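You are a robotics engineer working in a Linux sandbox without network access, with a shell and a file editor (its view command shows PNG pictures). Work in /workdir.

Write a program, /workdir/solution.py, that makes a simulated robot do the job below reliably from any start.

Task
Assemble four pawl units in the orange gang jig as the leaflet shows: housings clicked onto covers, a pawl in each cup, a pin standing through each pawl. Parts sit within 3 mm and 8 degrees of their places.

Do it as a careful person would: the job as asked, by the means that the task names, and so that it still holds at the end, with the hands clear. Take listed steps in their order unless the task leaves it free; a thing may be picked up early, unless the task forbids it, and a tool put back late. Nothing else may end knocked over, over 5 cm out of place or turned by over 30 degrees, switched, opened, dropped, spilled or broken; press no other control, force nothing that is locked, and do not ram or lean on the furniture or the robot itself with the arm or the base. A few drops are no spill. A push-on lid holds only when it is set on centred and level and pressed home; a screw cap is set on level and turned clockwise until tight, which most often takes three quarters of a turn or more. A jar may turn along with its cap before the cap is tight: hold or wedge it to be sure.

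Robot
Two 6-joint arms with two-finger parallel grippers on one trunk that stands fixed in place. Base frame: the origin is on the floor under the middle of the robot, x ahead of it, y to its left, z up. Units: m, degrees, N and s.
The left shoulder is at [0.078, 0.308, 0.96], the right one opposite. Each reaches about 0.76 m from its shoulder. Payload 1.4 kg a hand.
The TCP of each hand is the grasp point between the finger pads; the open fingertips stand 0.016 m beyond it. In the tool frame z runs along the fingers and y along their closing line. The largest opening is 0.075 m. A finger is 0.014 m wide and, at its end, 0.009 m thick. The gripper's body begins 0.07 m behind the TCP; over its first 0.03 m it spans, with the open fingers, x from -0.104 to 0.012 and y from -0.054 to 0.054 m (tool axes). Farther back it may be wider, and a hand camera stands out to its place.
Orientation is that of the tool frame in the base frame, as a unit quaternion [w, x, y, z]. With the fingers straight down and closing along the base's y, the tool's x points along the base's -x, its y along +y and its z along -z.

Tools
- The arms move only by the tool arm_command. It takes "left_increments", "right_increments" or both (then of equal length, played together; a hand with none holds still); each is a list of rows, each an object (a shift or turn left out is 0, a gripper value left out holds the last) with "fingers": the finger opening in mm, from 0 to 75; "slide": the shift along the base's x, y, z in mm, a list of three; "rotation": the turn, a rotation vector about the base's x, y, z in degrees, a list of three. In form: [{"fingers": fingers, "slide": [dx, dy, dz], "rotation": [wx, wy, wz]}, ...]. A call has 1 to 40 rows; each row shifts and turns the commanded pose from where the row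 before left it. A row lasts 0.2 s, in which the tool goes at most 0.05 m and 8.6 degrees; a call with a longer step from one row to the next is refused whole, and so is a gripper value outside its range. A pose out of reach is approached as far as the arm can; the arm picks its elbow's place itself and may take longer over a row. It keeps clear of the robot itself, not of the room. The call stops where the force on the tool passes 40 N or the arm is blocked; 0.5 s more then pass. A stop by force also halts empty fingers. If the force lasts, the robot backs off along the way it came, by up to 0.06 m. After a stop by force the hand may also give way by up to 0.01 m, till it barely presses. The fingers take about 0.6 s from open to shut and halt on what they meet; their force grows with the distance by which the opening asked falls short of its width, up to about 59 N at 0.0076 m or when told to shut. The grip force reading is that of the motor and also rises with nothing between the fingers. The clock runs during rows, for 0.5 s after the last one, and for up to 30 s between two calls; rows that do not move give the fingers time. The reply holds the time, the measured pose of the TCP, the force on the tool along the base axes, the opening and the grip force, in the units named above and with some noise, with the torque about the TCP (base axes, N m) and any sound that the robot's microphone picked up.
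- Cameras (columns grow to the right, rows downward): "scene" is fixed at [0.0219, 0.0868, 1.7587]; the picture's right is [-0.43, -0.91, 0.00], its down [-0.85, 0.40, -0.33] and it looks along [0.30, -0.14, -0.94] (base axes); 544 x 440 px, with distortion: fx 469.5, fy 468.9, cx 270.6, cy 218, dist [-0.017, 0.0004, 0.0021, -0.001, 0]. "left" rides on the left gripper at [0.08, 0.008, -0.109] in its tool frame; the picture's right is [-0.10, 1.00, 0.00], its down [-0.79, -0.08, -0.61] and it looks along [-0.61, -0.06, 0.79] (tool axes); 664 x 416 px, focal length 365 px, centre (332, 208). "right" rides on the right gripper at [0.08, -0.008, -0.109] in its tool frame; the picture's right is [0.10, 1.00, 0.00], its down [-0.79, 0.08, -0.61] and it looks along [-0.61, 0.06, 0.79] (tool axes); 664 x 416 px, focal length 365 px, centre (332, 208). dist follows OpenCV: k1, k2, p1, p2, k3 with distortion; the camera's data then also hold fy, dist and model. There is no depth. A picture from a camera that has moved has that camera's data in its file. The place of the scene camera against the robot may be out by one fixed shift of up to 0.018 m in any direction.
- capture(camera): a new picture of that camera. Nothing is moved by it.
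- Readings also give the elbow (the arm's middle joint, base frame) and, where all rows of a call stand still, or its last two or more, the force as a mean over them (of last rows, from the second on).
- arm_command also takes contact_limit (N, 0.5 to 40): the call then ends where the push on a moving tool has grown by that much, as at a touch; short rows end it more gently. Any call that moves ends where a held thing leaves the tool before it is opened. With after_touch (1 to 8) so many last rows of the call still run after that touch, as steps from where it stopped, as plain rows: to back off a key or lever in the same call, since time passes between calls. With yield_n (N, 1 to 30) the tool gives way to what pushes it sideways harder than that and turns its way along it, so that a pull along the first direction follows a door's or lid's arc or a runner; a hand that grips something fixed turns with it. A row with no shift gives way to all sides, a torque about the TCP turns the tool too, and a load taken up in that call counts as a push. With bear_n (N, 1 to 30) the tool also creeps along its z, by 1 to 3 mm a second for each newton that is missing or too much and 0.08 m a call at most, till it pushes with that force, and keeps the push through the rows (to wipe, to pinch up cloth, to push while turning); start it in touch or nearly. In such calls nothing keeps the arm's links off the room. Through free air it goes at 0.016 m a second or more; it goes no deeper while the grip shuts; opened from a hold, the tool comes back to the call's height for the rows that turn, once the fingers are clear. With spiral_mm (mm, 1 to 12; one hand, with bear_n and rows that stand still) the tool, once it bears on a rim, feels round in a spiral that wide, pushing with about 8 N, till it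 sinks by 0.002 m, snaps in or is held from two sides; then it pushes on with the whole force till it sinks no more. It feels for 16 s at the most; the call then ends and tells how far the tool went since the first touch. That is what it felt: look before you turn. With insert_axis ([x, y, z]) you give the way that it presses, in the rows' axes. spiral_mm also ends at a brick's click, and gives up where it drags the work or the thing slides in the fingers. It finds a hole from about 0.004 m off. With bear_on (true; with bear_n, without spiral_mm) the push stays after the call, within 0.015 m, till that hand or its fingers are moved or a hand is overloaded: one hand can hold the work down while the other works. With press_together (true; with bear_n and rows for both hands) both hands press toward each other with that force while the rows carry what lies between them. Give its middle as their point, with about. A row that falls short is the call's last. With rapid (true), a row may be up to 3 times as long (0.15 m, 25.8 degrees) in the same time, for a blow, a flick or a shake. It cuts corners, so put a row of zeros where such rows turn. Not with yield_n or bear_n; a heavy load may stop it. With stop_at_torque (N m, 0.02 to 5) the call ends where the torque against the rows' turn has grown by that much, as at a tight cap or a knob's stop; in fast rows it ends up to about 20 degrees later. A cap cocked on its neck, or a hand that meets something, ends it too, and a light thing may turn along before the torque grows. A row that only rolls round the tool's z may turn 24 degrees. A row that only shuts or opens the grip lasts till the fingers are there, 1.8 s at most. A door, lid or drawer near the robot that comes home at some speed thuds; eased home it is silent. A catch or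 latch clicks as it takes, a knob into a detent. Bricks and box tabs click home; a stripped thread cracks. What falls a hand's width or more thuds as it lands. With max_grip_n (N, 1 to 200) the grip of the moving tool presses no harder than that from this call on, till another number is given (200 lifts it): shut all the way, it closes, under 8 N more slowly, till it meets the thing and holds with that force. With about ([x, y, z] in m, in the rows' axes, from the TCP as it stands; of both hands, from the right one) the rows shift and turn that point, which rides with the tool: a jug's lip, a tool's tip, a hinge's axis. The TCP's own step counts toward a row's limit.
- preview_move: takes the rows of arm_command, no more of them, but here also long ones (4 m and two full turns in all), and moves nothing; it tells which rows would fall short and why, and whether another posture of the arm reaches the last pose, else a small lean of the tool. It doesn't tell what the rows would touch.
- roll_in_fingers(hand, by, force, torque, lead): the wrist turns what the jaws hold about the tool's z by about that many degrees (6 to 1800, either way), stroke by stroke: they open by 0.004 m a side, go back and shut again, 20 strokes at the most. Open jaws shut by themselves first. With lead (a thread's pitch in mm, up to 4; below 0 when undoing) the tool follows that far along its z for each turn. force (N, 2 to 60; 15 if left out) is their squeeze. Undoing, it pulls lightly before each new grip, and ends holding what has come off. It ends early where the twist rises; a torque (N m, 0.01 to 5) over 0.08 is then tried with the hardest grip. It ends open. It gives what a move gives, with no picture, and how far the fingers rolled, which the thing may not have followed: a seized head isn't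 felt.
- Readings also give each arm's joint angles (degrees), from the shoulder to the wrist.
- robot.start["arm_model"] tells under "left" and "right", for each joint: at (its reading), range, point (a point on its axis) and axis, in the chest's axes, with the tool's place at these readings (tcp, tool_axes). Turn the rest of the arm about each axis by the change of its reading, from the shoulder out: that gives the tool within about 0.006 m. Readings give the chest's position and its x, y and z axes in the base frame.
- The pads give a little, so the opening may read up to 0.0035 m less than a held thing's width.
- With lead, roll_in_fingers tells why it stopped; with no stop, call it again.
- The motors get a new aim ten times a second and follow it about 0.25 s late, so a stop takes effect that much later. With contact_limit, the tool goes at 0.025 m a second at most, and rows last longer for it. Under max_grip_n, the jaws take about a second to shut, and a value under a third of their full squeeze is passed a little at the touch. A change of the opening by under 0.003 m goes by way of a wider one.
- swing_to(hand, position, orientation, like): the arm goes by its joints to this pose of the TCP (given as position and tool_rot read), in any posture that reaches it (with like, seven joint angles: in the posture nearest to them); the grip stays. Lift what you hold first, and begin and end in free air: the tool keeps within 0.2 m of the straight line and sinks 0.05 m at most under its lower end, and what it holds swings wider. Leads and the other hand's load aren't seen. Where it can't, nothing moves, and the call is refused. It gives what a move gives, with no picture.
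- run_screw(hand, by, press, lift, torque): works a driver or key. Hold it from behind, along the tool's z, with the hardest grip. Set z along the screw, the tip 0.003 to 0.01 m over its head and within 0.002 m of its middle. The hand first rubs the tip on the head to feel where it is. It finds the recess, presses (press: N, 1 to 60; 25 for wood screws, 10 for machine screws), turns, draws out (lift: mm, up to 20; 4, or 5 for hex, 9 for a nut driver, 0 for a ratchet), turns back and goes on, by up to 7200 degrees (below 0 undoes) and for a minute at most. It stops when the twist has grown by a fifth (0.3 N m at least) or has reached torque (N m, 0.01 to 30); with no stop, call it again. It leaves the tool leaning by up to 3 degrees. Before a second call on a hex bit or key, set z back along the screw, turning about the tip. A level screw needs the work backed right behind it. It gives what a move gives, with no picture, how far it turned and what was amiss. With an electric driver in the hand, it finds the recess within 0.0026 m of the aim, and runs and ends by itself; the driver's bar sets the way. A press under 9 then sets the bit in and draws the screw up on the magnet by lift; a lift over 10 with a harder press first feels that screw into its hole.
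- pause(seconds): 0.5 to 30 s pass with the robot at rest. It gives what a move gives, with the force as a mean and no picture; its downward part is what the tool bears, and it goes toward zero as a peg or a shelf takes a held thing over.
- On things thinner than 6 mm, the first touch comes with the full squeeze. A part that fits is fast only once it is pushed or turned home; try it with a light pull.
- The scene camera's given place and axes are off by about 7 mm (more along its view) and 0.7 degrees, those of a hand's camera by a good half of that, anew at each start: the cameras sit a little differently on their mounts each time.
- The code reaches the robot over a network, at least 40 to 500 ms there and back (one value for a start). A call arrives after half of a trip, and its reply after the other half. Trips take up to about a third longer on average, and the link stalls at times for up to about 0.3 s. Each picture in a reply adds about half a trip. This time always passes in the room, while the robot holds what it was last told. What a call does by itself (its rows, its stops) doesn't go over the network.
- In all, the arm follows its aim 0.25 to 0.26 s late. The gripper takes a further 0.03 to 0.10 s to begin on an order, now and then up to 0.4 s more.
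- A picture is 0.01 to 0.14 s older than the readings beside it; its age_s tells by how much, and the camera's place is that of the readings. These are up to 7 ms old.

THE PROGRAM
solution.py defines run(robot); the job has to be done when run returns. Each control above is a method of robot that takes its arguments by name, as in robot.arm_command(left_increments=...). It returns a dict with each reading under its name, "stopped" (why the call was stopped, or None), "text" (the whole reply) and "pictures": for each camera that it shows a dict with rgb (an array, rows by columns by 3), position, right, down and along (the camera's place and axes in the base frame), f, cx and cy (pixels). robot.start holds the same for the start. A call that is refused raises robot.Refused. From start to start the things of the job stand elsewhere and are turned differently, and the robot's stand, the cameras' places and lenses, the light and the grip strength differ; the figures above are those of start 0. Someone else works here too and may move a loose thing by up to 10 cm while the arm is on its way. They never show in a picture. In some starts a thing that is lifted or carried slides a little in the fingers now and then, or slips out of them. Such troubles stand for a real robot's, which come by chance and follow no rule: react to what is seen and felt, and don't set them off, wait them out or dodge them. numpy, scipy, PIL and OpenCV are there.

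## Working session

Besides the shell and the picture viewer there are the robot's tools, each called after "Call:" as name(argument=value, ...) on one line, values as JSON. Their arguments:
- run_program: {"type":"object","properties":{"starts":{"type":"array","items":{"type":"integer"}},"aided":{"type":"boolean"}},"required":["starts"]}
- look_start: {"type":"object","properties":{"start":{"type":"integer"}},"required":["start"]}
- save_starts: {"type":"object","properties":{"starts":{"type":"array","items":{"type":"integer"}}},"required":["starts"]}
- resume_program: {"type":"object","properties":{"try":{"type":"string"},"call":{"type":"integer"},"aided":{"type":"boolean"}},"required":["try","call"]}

Start 0 reads:
time: 0.0
left_position: [0.2851, 0.4231, 0.9731]
left_tool_rot: [-0.003, -0.001, 1.0, 0.004]
left_wrist_force: [-1.0, -0.1, -0.4]
left_wrist_torque: [0.01, 0.03, 0.04]
left_width: 0.0749
left_grasp_force: 0.0
left_joint angles: [-24.3, 5.3, 0.0, 100.7, 74.1, 90.6, -24.2]
left_elbow: [0.0968, 0.3179, 1.2261]
right_position: [0.2304, -0.4955, 1.0066]
right_tool_rot: [0.0, 0.001, 1.0, -0.007]
right_wrist_force: [-0.6, 0.7, 0.3]
right_wrist_torque: [-0.01, -0.01, -0.02]
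right_width: 0.0749
right_grasp_force: 0.1
right_joint angles: [-41.9, 3.6, 0.0, 94.8, 81.0, 90.6, -41.8]
right_elbow: [0.0856, -0.3247, 1.2209]
chest position: [0.0, -0.0001, 0.9599]
chest axes: [[1.0, -0.0002, 0.0], [0.0002, 1.0, 0.0], [0.0, 0.0, 1.0]]
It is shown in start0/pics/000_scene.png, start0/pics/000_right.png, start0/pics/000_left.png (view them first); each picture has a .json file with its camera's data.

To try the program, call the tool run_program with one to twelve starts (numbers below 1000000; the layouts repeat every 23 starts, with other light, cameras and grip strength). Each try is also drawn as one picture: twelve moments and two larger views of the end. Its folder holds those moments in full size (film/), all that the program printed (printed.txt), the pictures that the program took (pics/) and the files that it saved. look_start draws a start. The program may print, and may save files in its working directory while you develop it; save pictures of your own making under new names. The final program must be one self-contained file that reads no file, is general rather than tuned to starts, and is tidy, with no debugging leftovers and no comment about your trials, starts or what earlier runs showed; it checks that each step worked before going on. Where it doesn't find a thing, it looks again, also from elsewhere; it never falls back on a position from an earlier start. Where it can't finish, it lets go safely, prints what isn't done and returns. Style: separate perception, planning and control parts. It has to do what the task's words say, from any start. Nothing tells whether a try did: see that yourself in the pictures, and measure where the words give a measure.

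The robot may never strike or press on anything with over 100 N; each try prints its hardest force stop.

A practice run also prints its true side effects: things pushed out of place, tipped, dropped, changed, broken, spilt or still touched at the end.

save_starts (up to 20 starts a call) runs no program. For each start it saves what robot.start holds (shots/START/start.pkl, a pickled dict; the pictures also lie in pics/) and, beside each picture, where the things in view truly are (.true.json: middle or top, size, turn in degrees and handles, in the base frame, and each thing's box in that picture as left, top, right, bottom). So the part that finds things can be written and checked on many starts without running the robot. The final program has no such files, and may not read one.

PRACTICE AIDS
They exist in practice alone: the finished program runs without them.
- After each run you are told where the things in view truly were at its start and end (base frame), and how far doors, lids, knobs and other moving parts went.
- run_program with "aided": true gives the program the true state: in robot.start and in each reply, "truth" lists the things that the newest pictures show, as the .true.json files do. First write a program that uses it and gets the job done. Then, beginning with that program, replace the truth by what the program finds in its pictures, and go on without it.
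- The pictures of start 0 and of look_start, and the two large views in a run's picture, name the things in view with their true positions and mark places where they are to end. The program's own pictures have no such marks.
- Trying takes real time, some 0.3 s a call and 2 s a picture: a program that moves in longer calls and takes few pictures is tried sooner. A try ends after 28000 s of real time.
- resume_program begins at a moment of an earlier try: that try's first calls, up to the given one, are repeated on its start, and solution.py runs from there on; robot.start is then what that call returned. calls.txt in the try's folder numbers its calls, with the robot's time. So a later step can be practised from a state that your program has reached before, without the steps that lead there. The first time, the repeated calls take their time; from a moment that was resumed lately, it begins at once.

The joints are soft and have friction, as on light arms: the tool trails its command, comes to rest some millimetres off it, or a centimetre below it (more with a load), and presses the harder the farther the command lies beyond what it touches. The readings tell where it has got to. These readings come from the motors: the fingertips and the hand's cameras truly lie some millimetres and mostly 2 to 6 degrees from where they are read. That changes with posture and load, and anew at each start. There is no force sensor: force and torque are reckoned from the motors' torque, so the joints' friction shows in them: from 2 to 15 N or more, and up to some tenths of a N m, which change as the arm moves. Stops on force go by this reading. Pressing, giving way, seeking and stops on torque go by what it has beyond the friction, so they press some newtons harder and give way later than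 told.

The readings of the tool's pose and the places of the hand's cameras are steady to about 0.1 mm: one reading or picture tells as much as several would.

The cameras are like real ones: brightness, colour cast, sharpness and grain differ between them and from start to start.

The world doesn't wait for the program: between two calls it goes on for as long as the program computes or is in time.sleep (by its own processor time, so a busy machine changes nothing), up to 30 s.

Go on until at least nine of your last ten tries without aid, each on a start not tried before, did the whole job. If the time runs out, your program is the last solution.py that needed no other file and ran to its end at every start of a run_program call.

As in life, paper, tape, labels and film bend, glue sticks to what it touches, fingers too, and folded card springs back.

```bash
cd /workdir; ls -laR . | head -50; cat start0/pics/*.json; nproc; free -g
```

```text
.:
total 16
drwxr-xr-x  4 agent agent 4096 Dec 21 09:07 .
drwxr-xr-x 22 root  root  4096 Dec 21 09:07 ..
drwxr-xr-x  2 agent agent 4096 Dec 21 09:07 pics
drwxr-xr-x  3 agent agent 4096 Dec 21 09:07 start0

./pics:
total 8
drwxr-xr-x 2 agent agent 4096 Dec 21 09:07 .
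drwxr-xr-x 4 agent agent 4096 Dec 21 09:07 ..

./start0:
total 12
drwxr-xr-x 3 agent agent 4096 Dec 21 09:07 .
drwxr-xr-x 4 agent agent 4096 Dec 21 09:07 ..
drwxr-xr-x 2 agent agent 4096 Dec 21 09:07 pics

./start0/pics:
total 1016
drwxr-xr-x 2 agent agent   4096 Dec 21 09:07 .
drwxr-xr-x 3 agent agent   4096 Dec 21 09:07 ..
-rw-r--r-- 1 agent agent    199 Jan  1  1970 000_left.json
-rw-r--r-- 1 agent agent 346217 Jan  1  1970 000_left.png
-rw-r--r-- 1 agent agent    199 Jan  1  1970 000_right.json
-rw-r--r-- 1 agent agent 324381 Jan  1  1970 000_right.png
-rw-r--r-- 1 agent agent    275 Jan  1  1970 000_scene.json
-rw-r--r-- 1 agent agent 341602 Jan  1  1970 000_scene.png
{"position": [0.2057, 0.4298, 1.0836], "right": [0.0948, 0.9954, 0.0084], "down": [0.7916, -0.0805, 0.6057], "along": [0.6036, -0.0508, -0.7957], "f": 364.9, "cx": 332.0, "cy": 208.0, "age_s": 0.075}{"position": [0.1506, -0.5014, 1.116], "right": [-0.0971, 0.9951, -0.0146], "down": [0.7886, 0.0858, 0.6089], "along": [0.6072, 0.0476, -0.7932], "f": 364.9, "cx": 332.0, "cy": 208.0, "age_s": 0.086}{"position": [0.0219, 0.0868, 1.7587], "right": [-0.4251, -0.9051, 0.0], "down": [-0.8541, 0.4011, -0.331], "along": [0.2996, -0.1407, -0.9436], "f": 469.5, "cx": 270.6, "cy": 218.0, "fy": 468.9, "dist": [-0.017, 0.0004, 0.0021, -0.001, 0], "model": "radial", "age_s": 0.078}2
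               total        used        free      shared  buff/cache   available
Mem:               3           0           3           0           0           3
Swap:              0           0           0
```

View /workdir/start0/pics/000_scene.png

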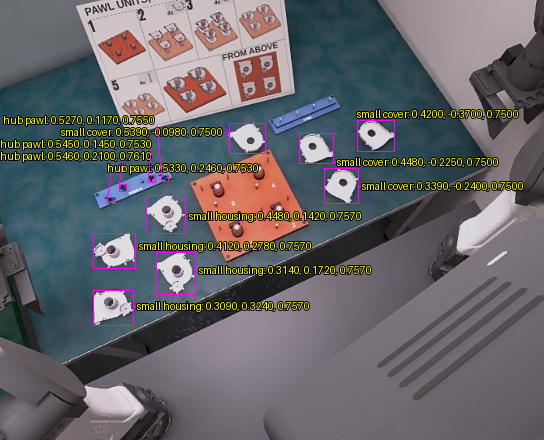

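View /workdir/start0/pics/000_right.png

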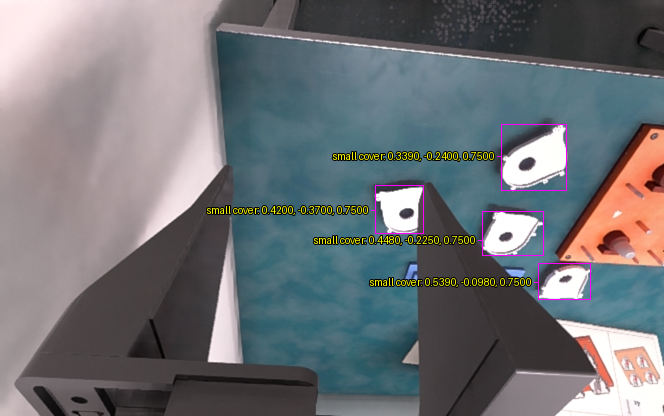

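View /workdir/start0/pics/000_left.png

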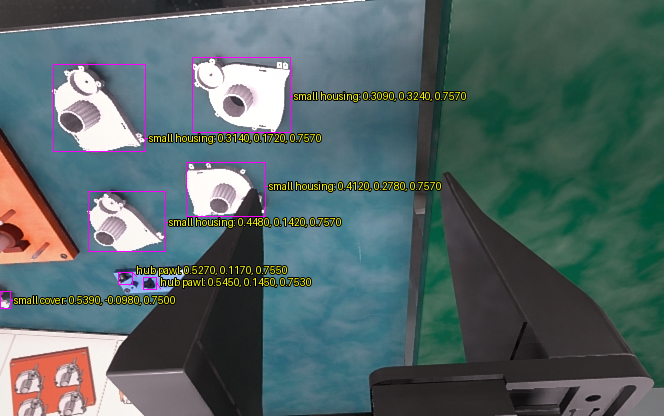

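Call:
save_starts(starts=[0,1,2,3,4,5,6,7,8,9,10,11])

```text
shots/0: start.pkl, pics/000_scene.true.json, pics/000_right.true.json, pics/000_left.true.json
shots/1: start.pkl, pics/000_scene.true.json, pics/000_right.true.json, pics/000_left.true.json
shots/2: start.pkl, pics/000_scene.true.json, pics/000_right.true.json, pics/000_left.true.json
shots/3: start.pkl, pics/000_scene.true.json, pics/000_right.true.json, pics/000_left.true.json
shots/4: start.pkl, pics/000_scene.true.json, pics/000_right.true.json, pics/000_left.true.json
shots/5: start.pkl, pics/000_scene.true.json, pics/000_right.true.json, pics/000_left.true.json
shots/6: start.pkl, pics/000_scene.true.json, pics/000_right.true.json, pics/000_left.true.json
shots/7: start.pkl, pics/000_scene.true.json, pics/000_right.true.json, pics/000_left.true.json
shots/8: start.pkl, pics/000_scene.true.json, pics/000_right.true.json, pics/000_left.true.json
shots/9: start.pkl, pics/000_scene.true.json, pics/000_right.true.json, pics/000_left.true.json
shots/10: start.pkl, pics/000_scene.true.json, pics/000_right.true.json, pics/000_left.true.json
shots/11: start.pkl, pics/000_scene.true.json, pics/000_right.true.json, pics/000_left.true.json
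```

Call:
look_start(start=1)

```text
time: 0.0
left_position: [0.2616, 0.4644, 0.975]
left_tool_rot: [0.0, -0.001, 1.0, 0.006]
left_wrist_force: [0.3, 0.5, 0.3]
left_wrist_torque: [-0.03, 0.02, 0.04]
left_width: 0.075
left_grasp_force: 0.0
left_joint angles: [-33.5, 4.8, 0.0, 100.8, 74.1, 90.6, -33.4]
left_elbow: [0.0944, 0.3241, 1.223]
right_position: [0.314, -0.1122, 0.9758]
right_tool_rot: [0.001, 0.0, 1.0, 0.003]
right_wrist_force: [-0.5, 0.0, -0.2]
right_wrist_torque: [0.02, -0.01, 0.0]
right_width: 0.0752
right_grasp_force: 0.2
right_joint angles: [32.1, 17.4, 0.0, 85.4, 77.0, 89.7, 32.1]
right_elbow: [0.1458, -0.2464, 1.211]
chest position: [0.0001, -0.0, 0.96]
chest axes: [[1.0, 0.0, 0.0], [0.0, 1.0, 0.0], [0.0, 0.0, 1.0]]
pictures: runs/002_start1/pics/000_scene.png, runs/002_start1/pics/000_right.png, runs/002_start1/pics/000_left.png
```

```bash
cd /workdir; ls -R shots/0 runs; cat shots/0/pics/000_scene.true.json; python3 -c "
import pickle
d=pickle.load(open('shots/0/start.pkl','rb'))
for k,v in d.items():
    if k=='pictures':
        for c,p in v.items(): print(c,{a:(b.shape if a=='rgb' else b) for a,b in p.items()})
    else: print(k,v)
"; python3 -V; pip list 2>/dev/null
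```

```text
runs:
002_start1

runs/002_start1:
pics

runs/002_start1/pics:
000_left.json
000_left.png
000_right.json
000_right.png
000_scene.json
000_scene.png

shots/0:
pics
start.pkl

shots/0/pics:
000_left.json
000_left.png
000_left.true.json
000_right.json
000_right.png
000_right.true.json
000_scene.json
000_scene.png
000_scene.true.json
{"time_s": 0.0, "things": [{"name": "small cover", "centre": [0.42, -0.37, 0.75], "size": [0.073, 0.068, 0.019], "yaw": -161.0, "tilt": 0, "foot_top_z": [0.74, 0.759], "box": [357, 120, 394, 151]}, {"name": "hub pawl", "centre": [0.533, 0.246, 0.753], "size": [0.016, 0.015, 0.01], "yaw": -87.0, "tilt": 0, "foot_top_z": [0.748, 0.758], "box": [107, 197, 115, 203]}, {"name": "small cover", "centre": [0.339, -0.24, 0.75], "size": [0.073, 0.068, 0.019], "yaw": 128.0, "tilt": 0, "foot_top_z": [0.74, 0.759], "box": [324, 168, 358, 203]}, {"name": "hub pawl", "centre": [0.546, 0.21, 0.761], "size": [0.016, 0.015, 0.01], "yaw": -50.0, "tilt": 0, "foot_top_z": [0.756, 0.766], "box": [119, 184, 126, 191]}, {"name": "small cover", "centre": [0.448, -0.225, 0.75], "size": [0.073, 0.068, 0.019], "yaw": 179.0, "tilt": 0, "foot_top_z": [0.74, 0.759], "box": [299, 133, 333, 163]}, {"name": "hub pawl", "centre": [0.545, 0.145, 0.753], "size": [0.016, 0.015, 0.01], "yaw": 13.0, "tilt": 108, "foot_top_z": [0.742, 0.763], "box": [148, 175, 155, 182]}, {"name": "small cover", "centre": [0.539, -0.098, 0.75], "size": [0.073, 0.068, 0.019], "yaw": 11.0, "tilt": 0, "foot_top_z": [0.74, 0.759], "box": [229, 123, 265, 153]}, {"name": "hub pawl", "centre": [0.527, 0.117, 0.755], "size": [0.016, 0.015, 0.01], "yaw": -167.0, "tilt": 108, "foot_top_z": [0.746, 0.764], "box": [161, 175, 168, 181]}, {"name": "small housing", "centre": [0.314, 0.172, 0.757], "size":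 [0.084, 0.068, 0.034], "yaw": 9.0, "tilt": 0, "foot_top_z": [0.74, 0.774], "box": [156, 252, 195, 294]}, {"name": "small housing", "centre": [0.309, 0.324, 0.757], "size": [0.084, 0.068, 0.034], "yaw": 79.0, "tilt": 0, "foot_top_z": [0.74, 0.774], "box": [93, 290, 133, 325]}, {"name": "small housing", "centre": [0.448, 0.142, 0.757], "size": [0.084, 0.068, 0.034], "yaw": 19.0, "tilt": 0, "foot_top_z": [0.74, 0.774], "box": [146, 195, 185, 233]}, {"name": "small housing", "centre": [0.412, 0.278, 0.757], "size": [0.084, 0.068, 0.034], "yaw": -90.0, "tilt": 0, "foot_top_z": [0.74, 0.774], "box": [93, 233, 135, 268]}]}stopped None
text time: 0.0
left_position: [0.2851, 0.4231, 0.9731]
left_tool_rot: [-0.003, -0.001, 1.0, 0.004]
left_wrist_force: [-1.0, -0.1, -0.4]
left_wrist_torque: [0.01, 0.03, 0.04]
left_width: 0.0749
left_grasp_force: 0.0
left_joint angles: [-24.3, 5.3, 0.0, 100.7, 74.1, 90.6, -24.2]
left_elbow: [0.0968, 0.3179, 1.2261]
right_position: [0.2304, -0.4955, 1.0066]
right_tool_rot: [0.0, 0.001, 1.0, -0.007]
right_wrist_force: [-0.6, 0.7, 0.3]
right_wrist_torque: [-0.01, -0.01, -0.02]
right_width: 0.0749
right_grasp_force: 0.1
right_joint angles: [-41.9, 3.6, 0.0, 94.8, 81.0, 90.6, -41.8]
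right_elbow: [0.0856, -0.3247, 1.2209]
chest position: [0.0, -0.0001, 0.9599]
chest axes: [[1.0, -0.0002, 0.0], [0.0002, 1.0, 0.0], [0.0, 0.0, 1.0]]
time 0.0
left_position [0.2851, 0.4231, 0.9731]
left_tool_rot [-0.003, -0.001, 1.0, 0.004]
left_wrist_force [-1.0, -0.1, -0.4]
left_wrist_torque [0.01, 0.03, 0.04]
left_width 0.0749
left_grasp_force 0.0
left_joint angles [-24.3, 5.3, 0.0, 100.7, 74.1, 90.6, -24.2]
left_elbow [0.0968, 0.3179, 1.2261]
right_position [0.2304, -0.4955, 1.0066]
right_tool_rot [0.0, 0.001, 1.0, -0.007]
right_wrist_force [-0.6, 0.7, 0.3]
right_wrist_torque [-0.01, -0.01, -0.02]
right_width 0.0749
right_grasp_force 0.1
right_joint angles [-41.9, 3.6, 0.0, 94.8, 81.0, 90.6, -41.8]
right_elbow [0.0856, -0.3247, 1.2209]
chest position [0.0, -0.0001, 0.9599]
chest axes [[1.0, -0.0002, 0.0], [0.0002, 1.0, 0.0], [0.0, 0.0, 1.0]]
scene {'position': array([0.0219, 0.0868, 1.7587]), 'right': array([-0.4251, -0.9051,  0.    ]), 'down': array([-0.8541,  0.4011, -0.331 ]), 'along': array([ 0.2996, -0.1407, -0.9436]), 'f': 469.5, 'cx': 270.6, 'cy': 218.0, 'fy': 468.9, 'dist': array([-0.017 ,  0.0004,  0.0021, -0.001 ,  0.    ]), 'model': 'radial', 'age_s': 0.078, 'rgb': (440, 544, 3)}
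right {'position': array([ 0.1506, -0.5014,  1.116 ]), 'right': array([-0.0971,  0.9951, -0.0146]), 'down': array([0.7886, 0.0858, 0.6089]), 'along': array([ 0.6072,  0.0476, -0.7932]), 'f': 364.9, 'cx': 332.0, 'cy': 208.0, 'age_s': 0.086, 'rgb': (416, 664, 3)}
left {'position': array([0.2057, 0.4298, 1.0836]), 'right': array([0.0948, 0.9954, 0.0084]), 'down': array([ 0.7916, -0.0805,  0.6057]), 'along': array([ 0.6036, -0.0508, -0.7957]), 'f': 364.9, 'cx': 332.0, 'cy': 208.0, 'age_s': 0.075, 'rgb': (416, 664, 3)}
arm_model {'left': {'at': [-24.28, 5.27, 0.0, 100.7, 74.08, 90.61, -24.2], 'range': [[-148.0, 173.0], [-88.0, 118.0], [0.0, 0.0], [2.0, 175.0], [-88.0, 88.0], [2.0, 178.0], [-118.0, 118.0]], 'point': [[0.06, 0.3, -0.0409], [0.0782, 0.3082, 0.0], [0.0782, 0.3082, 0.0], [0.1004, 0.3182, 0.2629], [0.3301, 0.4218, 0.2531], [0.366, 0.4381, 0.1791], [0.3298, 0.4222, 0.1438]], 'axis': [[0.0, 0.0, -1.0], [-0.4113, 0.9115, 0.0], [0.0, 0.0, 0.0], [-0.4113, 0.9115, 0.0], [-0.4113, 0.9115, 0.0], [0.9115, 0.4113, -0.001], [0.0053, -0.0093, 0.9999]], 'slides': [False, False, False, False, False, False, False], 'tcp': [0.2852, 0.4233, 0.0131], 'tool_axes': [[-1.0, -0.0015, 0.0053], [-0.0014, 1.0, 0.0093], [-0.0053, 0.0093, -0.9999]]}, 'right': {'at': [-41.92, 3.65, 0.0, 94.77, 81.03, 90.64, -41.82], 'range': [[-148.0, 173.0], [-88.0, 118.0], [0.0, 0.0], [2.0, 175.0], [-88.0, 88.0], [2.0, 178.0], [-118.0, 118.0]], 'point': [[0.06, -0.3, -0.0409], [0.0749, -0.3133, 0.0], [0.0749, -0.3133, 0.0], [0.0874, -0.3246, 0.2635], [0.2743, -0.4924, 0.287], [0.3042, -0.5192, 0.2133], [0.2748, -0.4934, 0.1777]], 'axis': [[0.0, 0.0, 1.0], [0.6681, 0.7441, 0.0], [0.0, 0.0, 0.0], [0.6681, 0.7441, 0.0], [0.6681, 0.7441, 0.0], [-0.744, 0.6681, -0.0096], [-0.0003, -0.0148, -0.9999]], 'slides': [False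, False, False, False, False, False, False], 'tcp': [0.2307, -0.4952, 0.0467], 'tool_axes': [[-1.0, 0.0018, 0.0003], [0.0018, 0.9999, -0.0148], [-0.0003, -0.0148, -0.9999]]}}
Python 3.13.15
```

View /workdir/runs/002_start1/pics/000_scene.png

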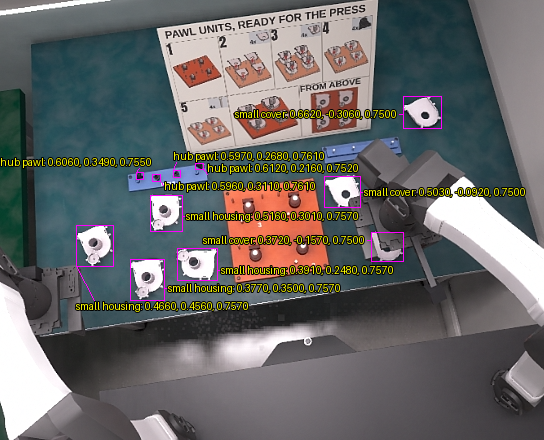

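```bash
cd /workdir; mkdir -p tmp; python3 -c "
import pickle, cv2, numpy as np
ims=[]
for s in range(12):
    d=pickle.load(open(f'shots/{s}/start.pkl','rb'))
    ims.append(d['pictures']['scene']['rgb'][:,:,::-1])
print([i.shape for i in ims])
ims=[cv2.resize(i,(544,440)) for i in ims]
cv2.imwrite('tmp/a.png',np.vstack([np.hstack(ims[i*3:i*3+3]) for i in range(4)]))
d=pickle.load(open(f'shots/1/start.pkl','rb'))
cv2.imwrite('tmp/b.png',cv2.resize(d['pictures']['scene']['rgb'][0:320,60:460,::-1],None,fx=4,fy=4,interpolation=cv2.INTER_CUBIC))
"; python3 -c "
import cv2, scipy, numpy, PIL; print(cv2.__version__, scipy.__version__, numpy.__version__, PIL.__version__)"; which gcc g++; python3 -c "import matplotlib" ; python3 -c "import torch"
```

```text
[(440, 544, 3), (440, 544, 3), (440, 544, 3), (440, 544, 3), (440, 544, 3), (440, 544, 3), (440, 544, 3), (440, 544, 3), (440, 544, 3), (440, 544, 3), (440, 544, 3), (440, 544, 3)]
4.12.0 1.16.1 2.3.5 12.3.0which: no gcc in (/usr/local/sbin:/usr/local/bin:/usr/sbin:/usr/bin:/sbin:/bin)
which: no g++ in (/usr/local/sbin:/usr/local/bin:/usr/sbin:/usr/bin:/sbin:/bin)
Traceback (most recent call last):
  File "<string>", line 1, in <module>
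    import matplotlib
ModuleNotFoundError: No module named 'matplotlib'
Traceback (most recent call last):
  File "<string>", line 1, in <module>
    import torch
ModuleNotFoundError: No module named 'torch'
```

View /workdir/tmp/a.png

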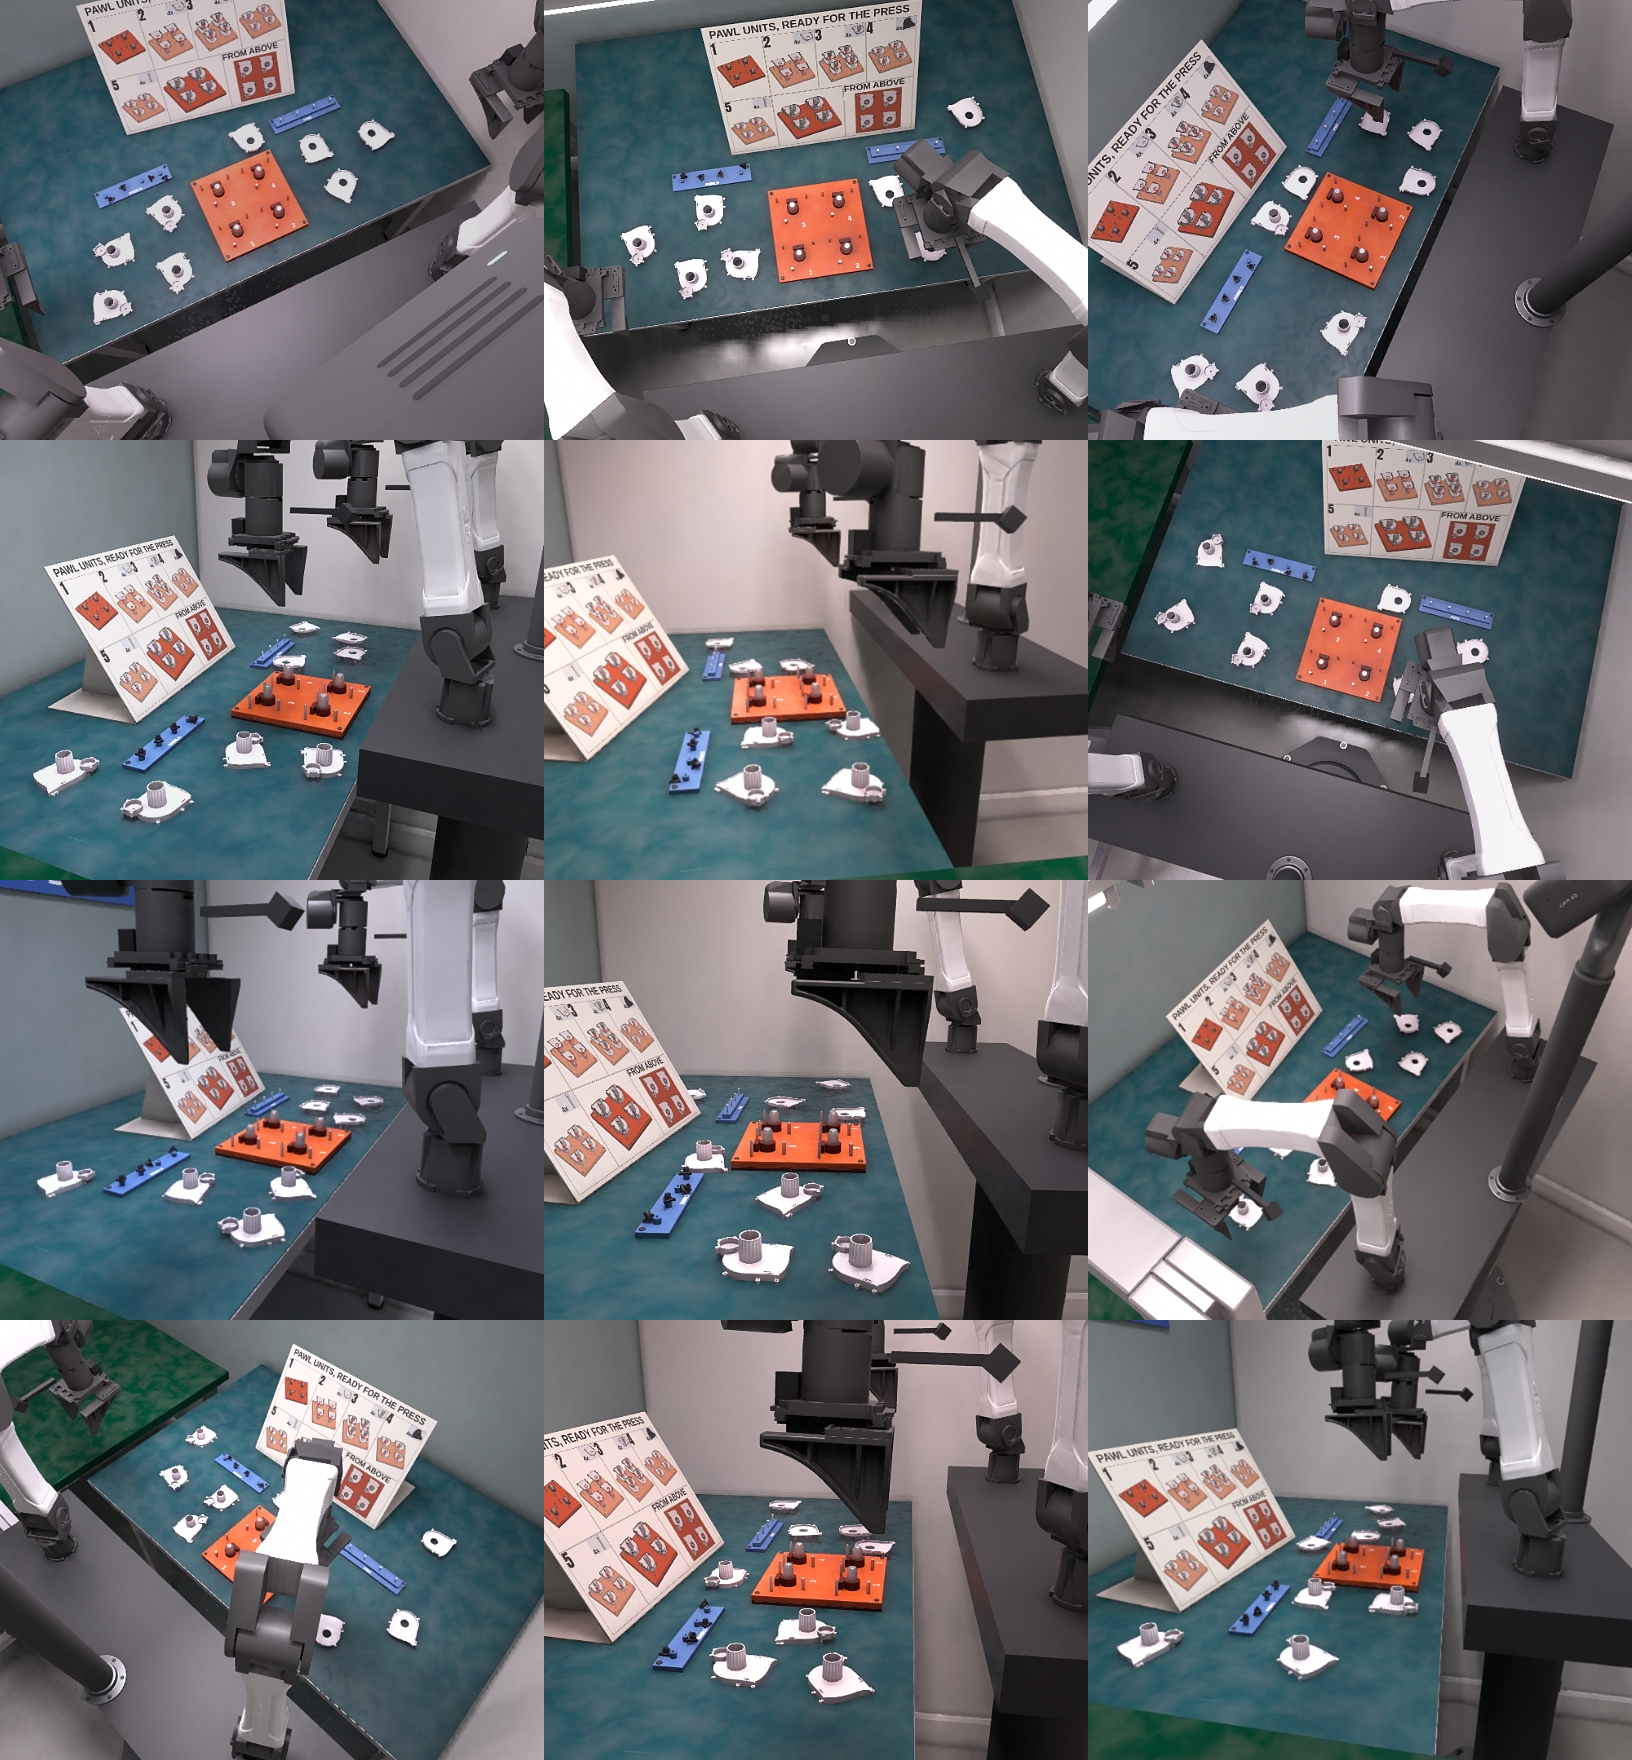

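View /workdir/tmp/b.png

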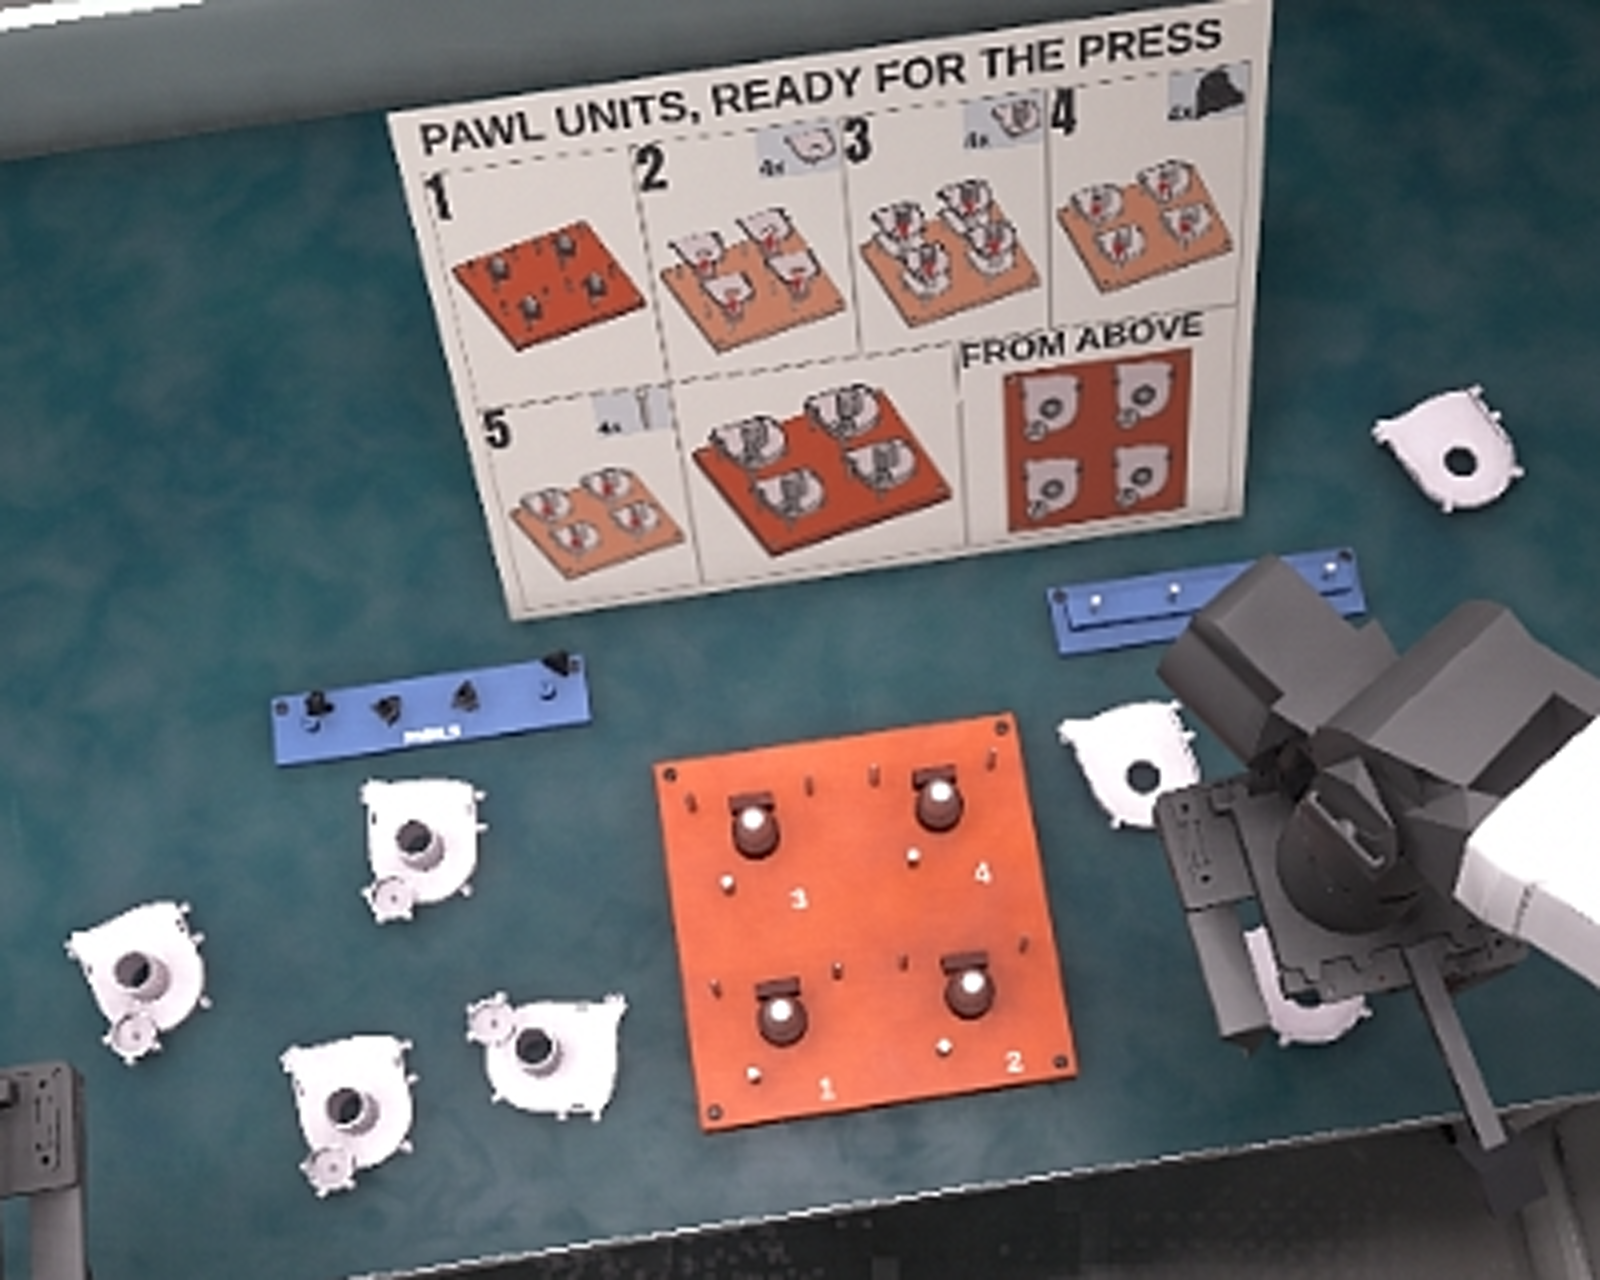

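Call:
save_starts(starts=[12,13,14,15,16,17,18,19,20,21,22,23,24,46,47])

```text
shots/12: start.pkl, pics/000_scene.true.json, pics/000_right.true.json, pics/000_left.true.json
shots/13: start.pkl, pics/000_scene.true.json, pics/000_right.true.json, pics/000_left.true.json
shots/14: start.pkl, pics/000_scene.true.json, pics/000_right.true.json, pics/000_left.true.json
shots/15: start.pkl, pics/000_scene.true.json, pics/000_right.true.json, pics/000_left.true.json
shots/16: start.pkl, pics/000_scene.true.json, pics/000_right.true.json, pics/000_left.true.json
shots/17: start.pkl, pics/000_scene.true.json, pics/000_right.true.json, pics/000_left.true.json
shots/18: start.pkl, pics/000_scene.true.json, pics/000_right.true.json, pics/000_left.true.json
shots/19: start.pkl, pics/000_scene.true.json, pics/000_right.true.json, pics/000_left.true.json
shots/20: start.pkl, pics/000_scene.true.json, pics/000_right.true.json, pics/000_left.true.json
shots/21: start.pkl, pics/000_scene.true.json, pics/000_right.true.json, pics/000_left.true.json
shots/22: start.pkl, pics/000_scene.true.json, pics/000_right.true.json, pics/000_left.true.json
shots/23: start.pkl, pics/000_scene.true.json, pics/000_right.true.json, pics/000_left.true.json
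shots/24: start.pkl, pics/000_scene.true.json, pics/000_right.true.json, pics/000_left.true.json
shots/46: start.pkl, pics/000_scene.true.json, pics/000_right.true.json, pics/000_left.true.json
shots/47: start.pkl, pics/000_scene.true.json, pics/000_right.true.json, pics/000_left.true.json
```

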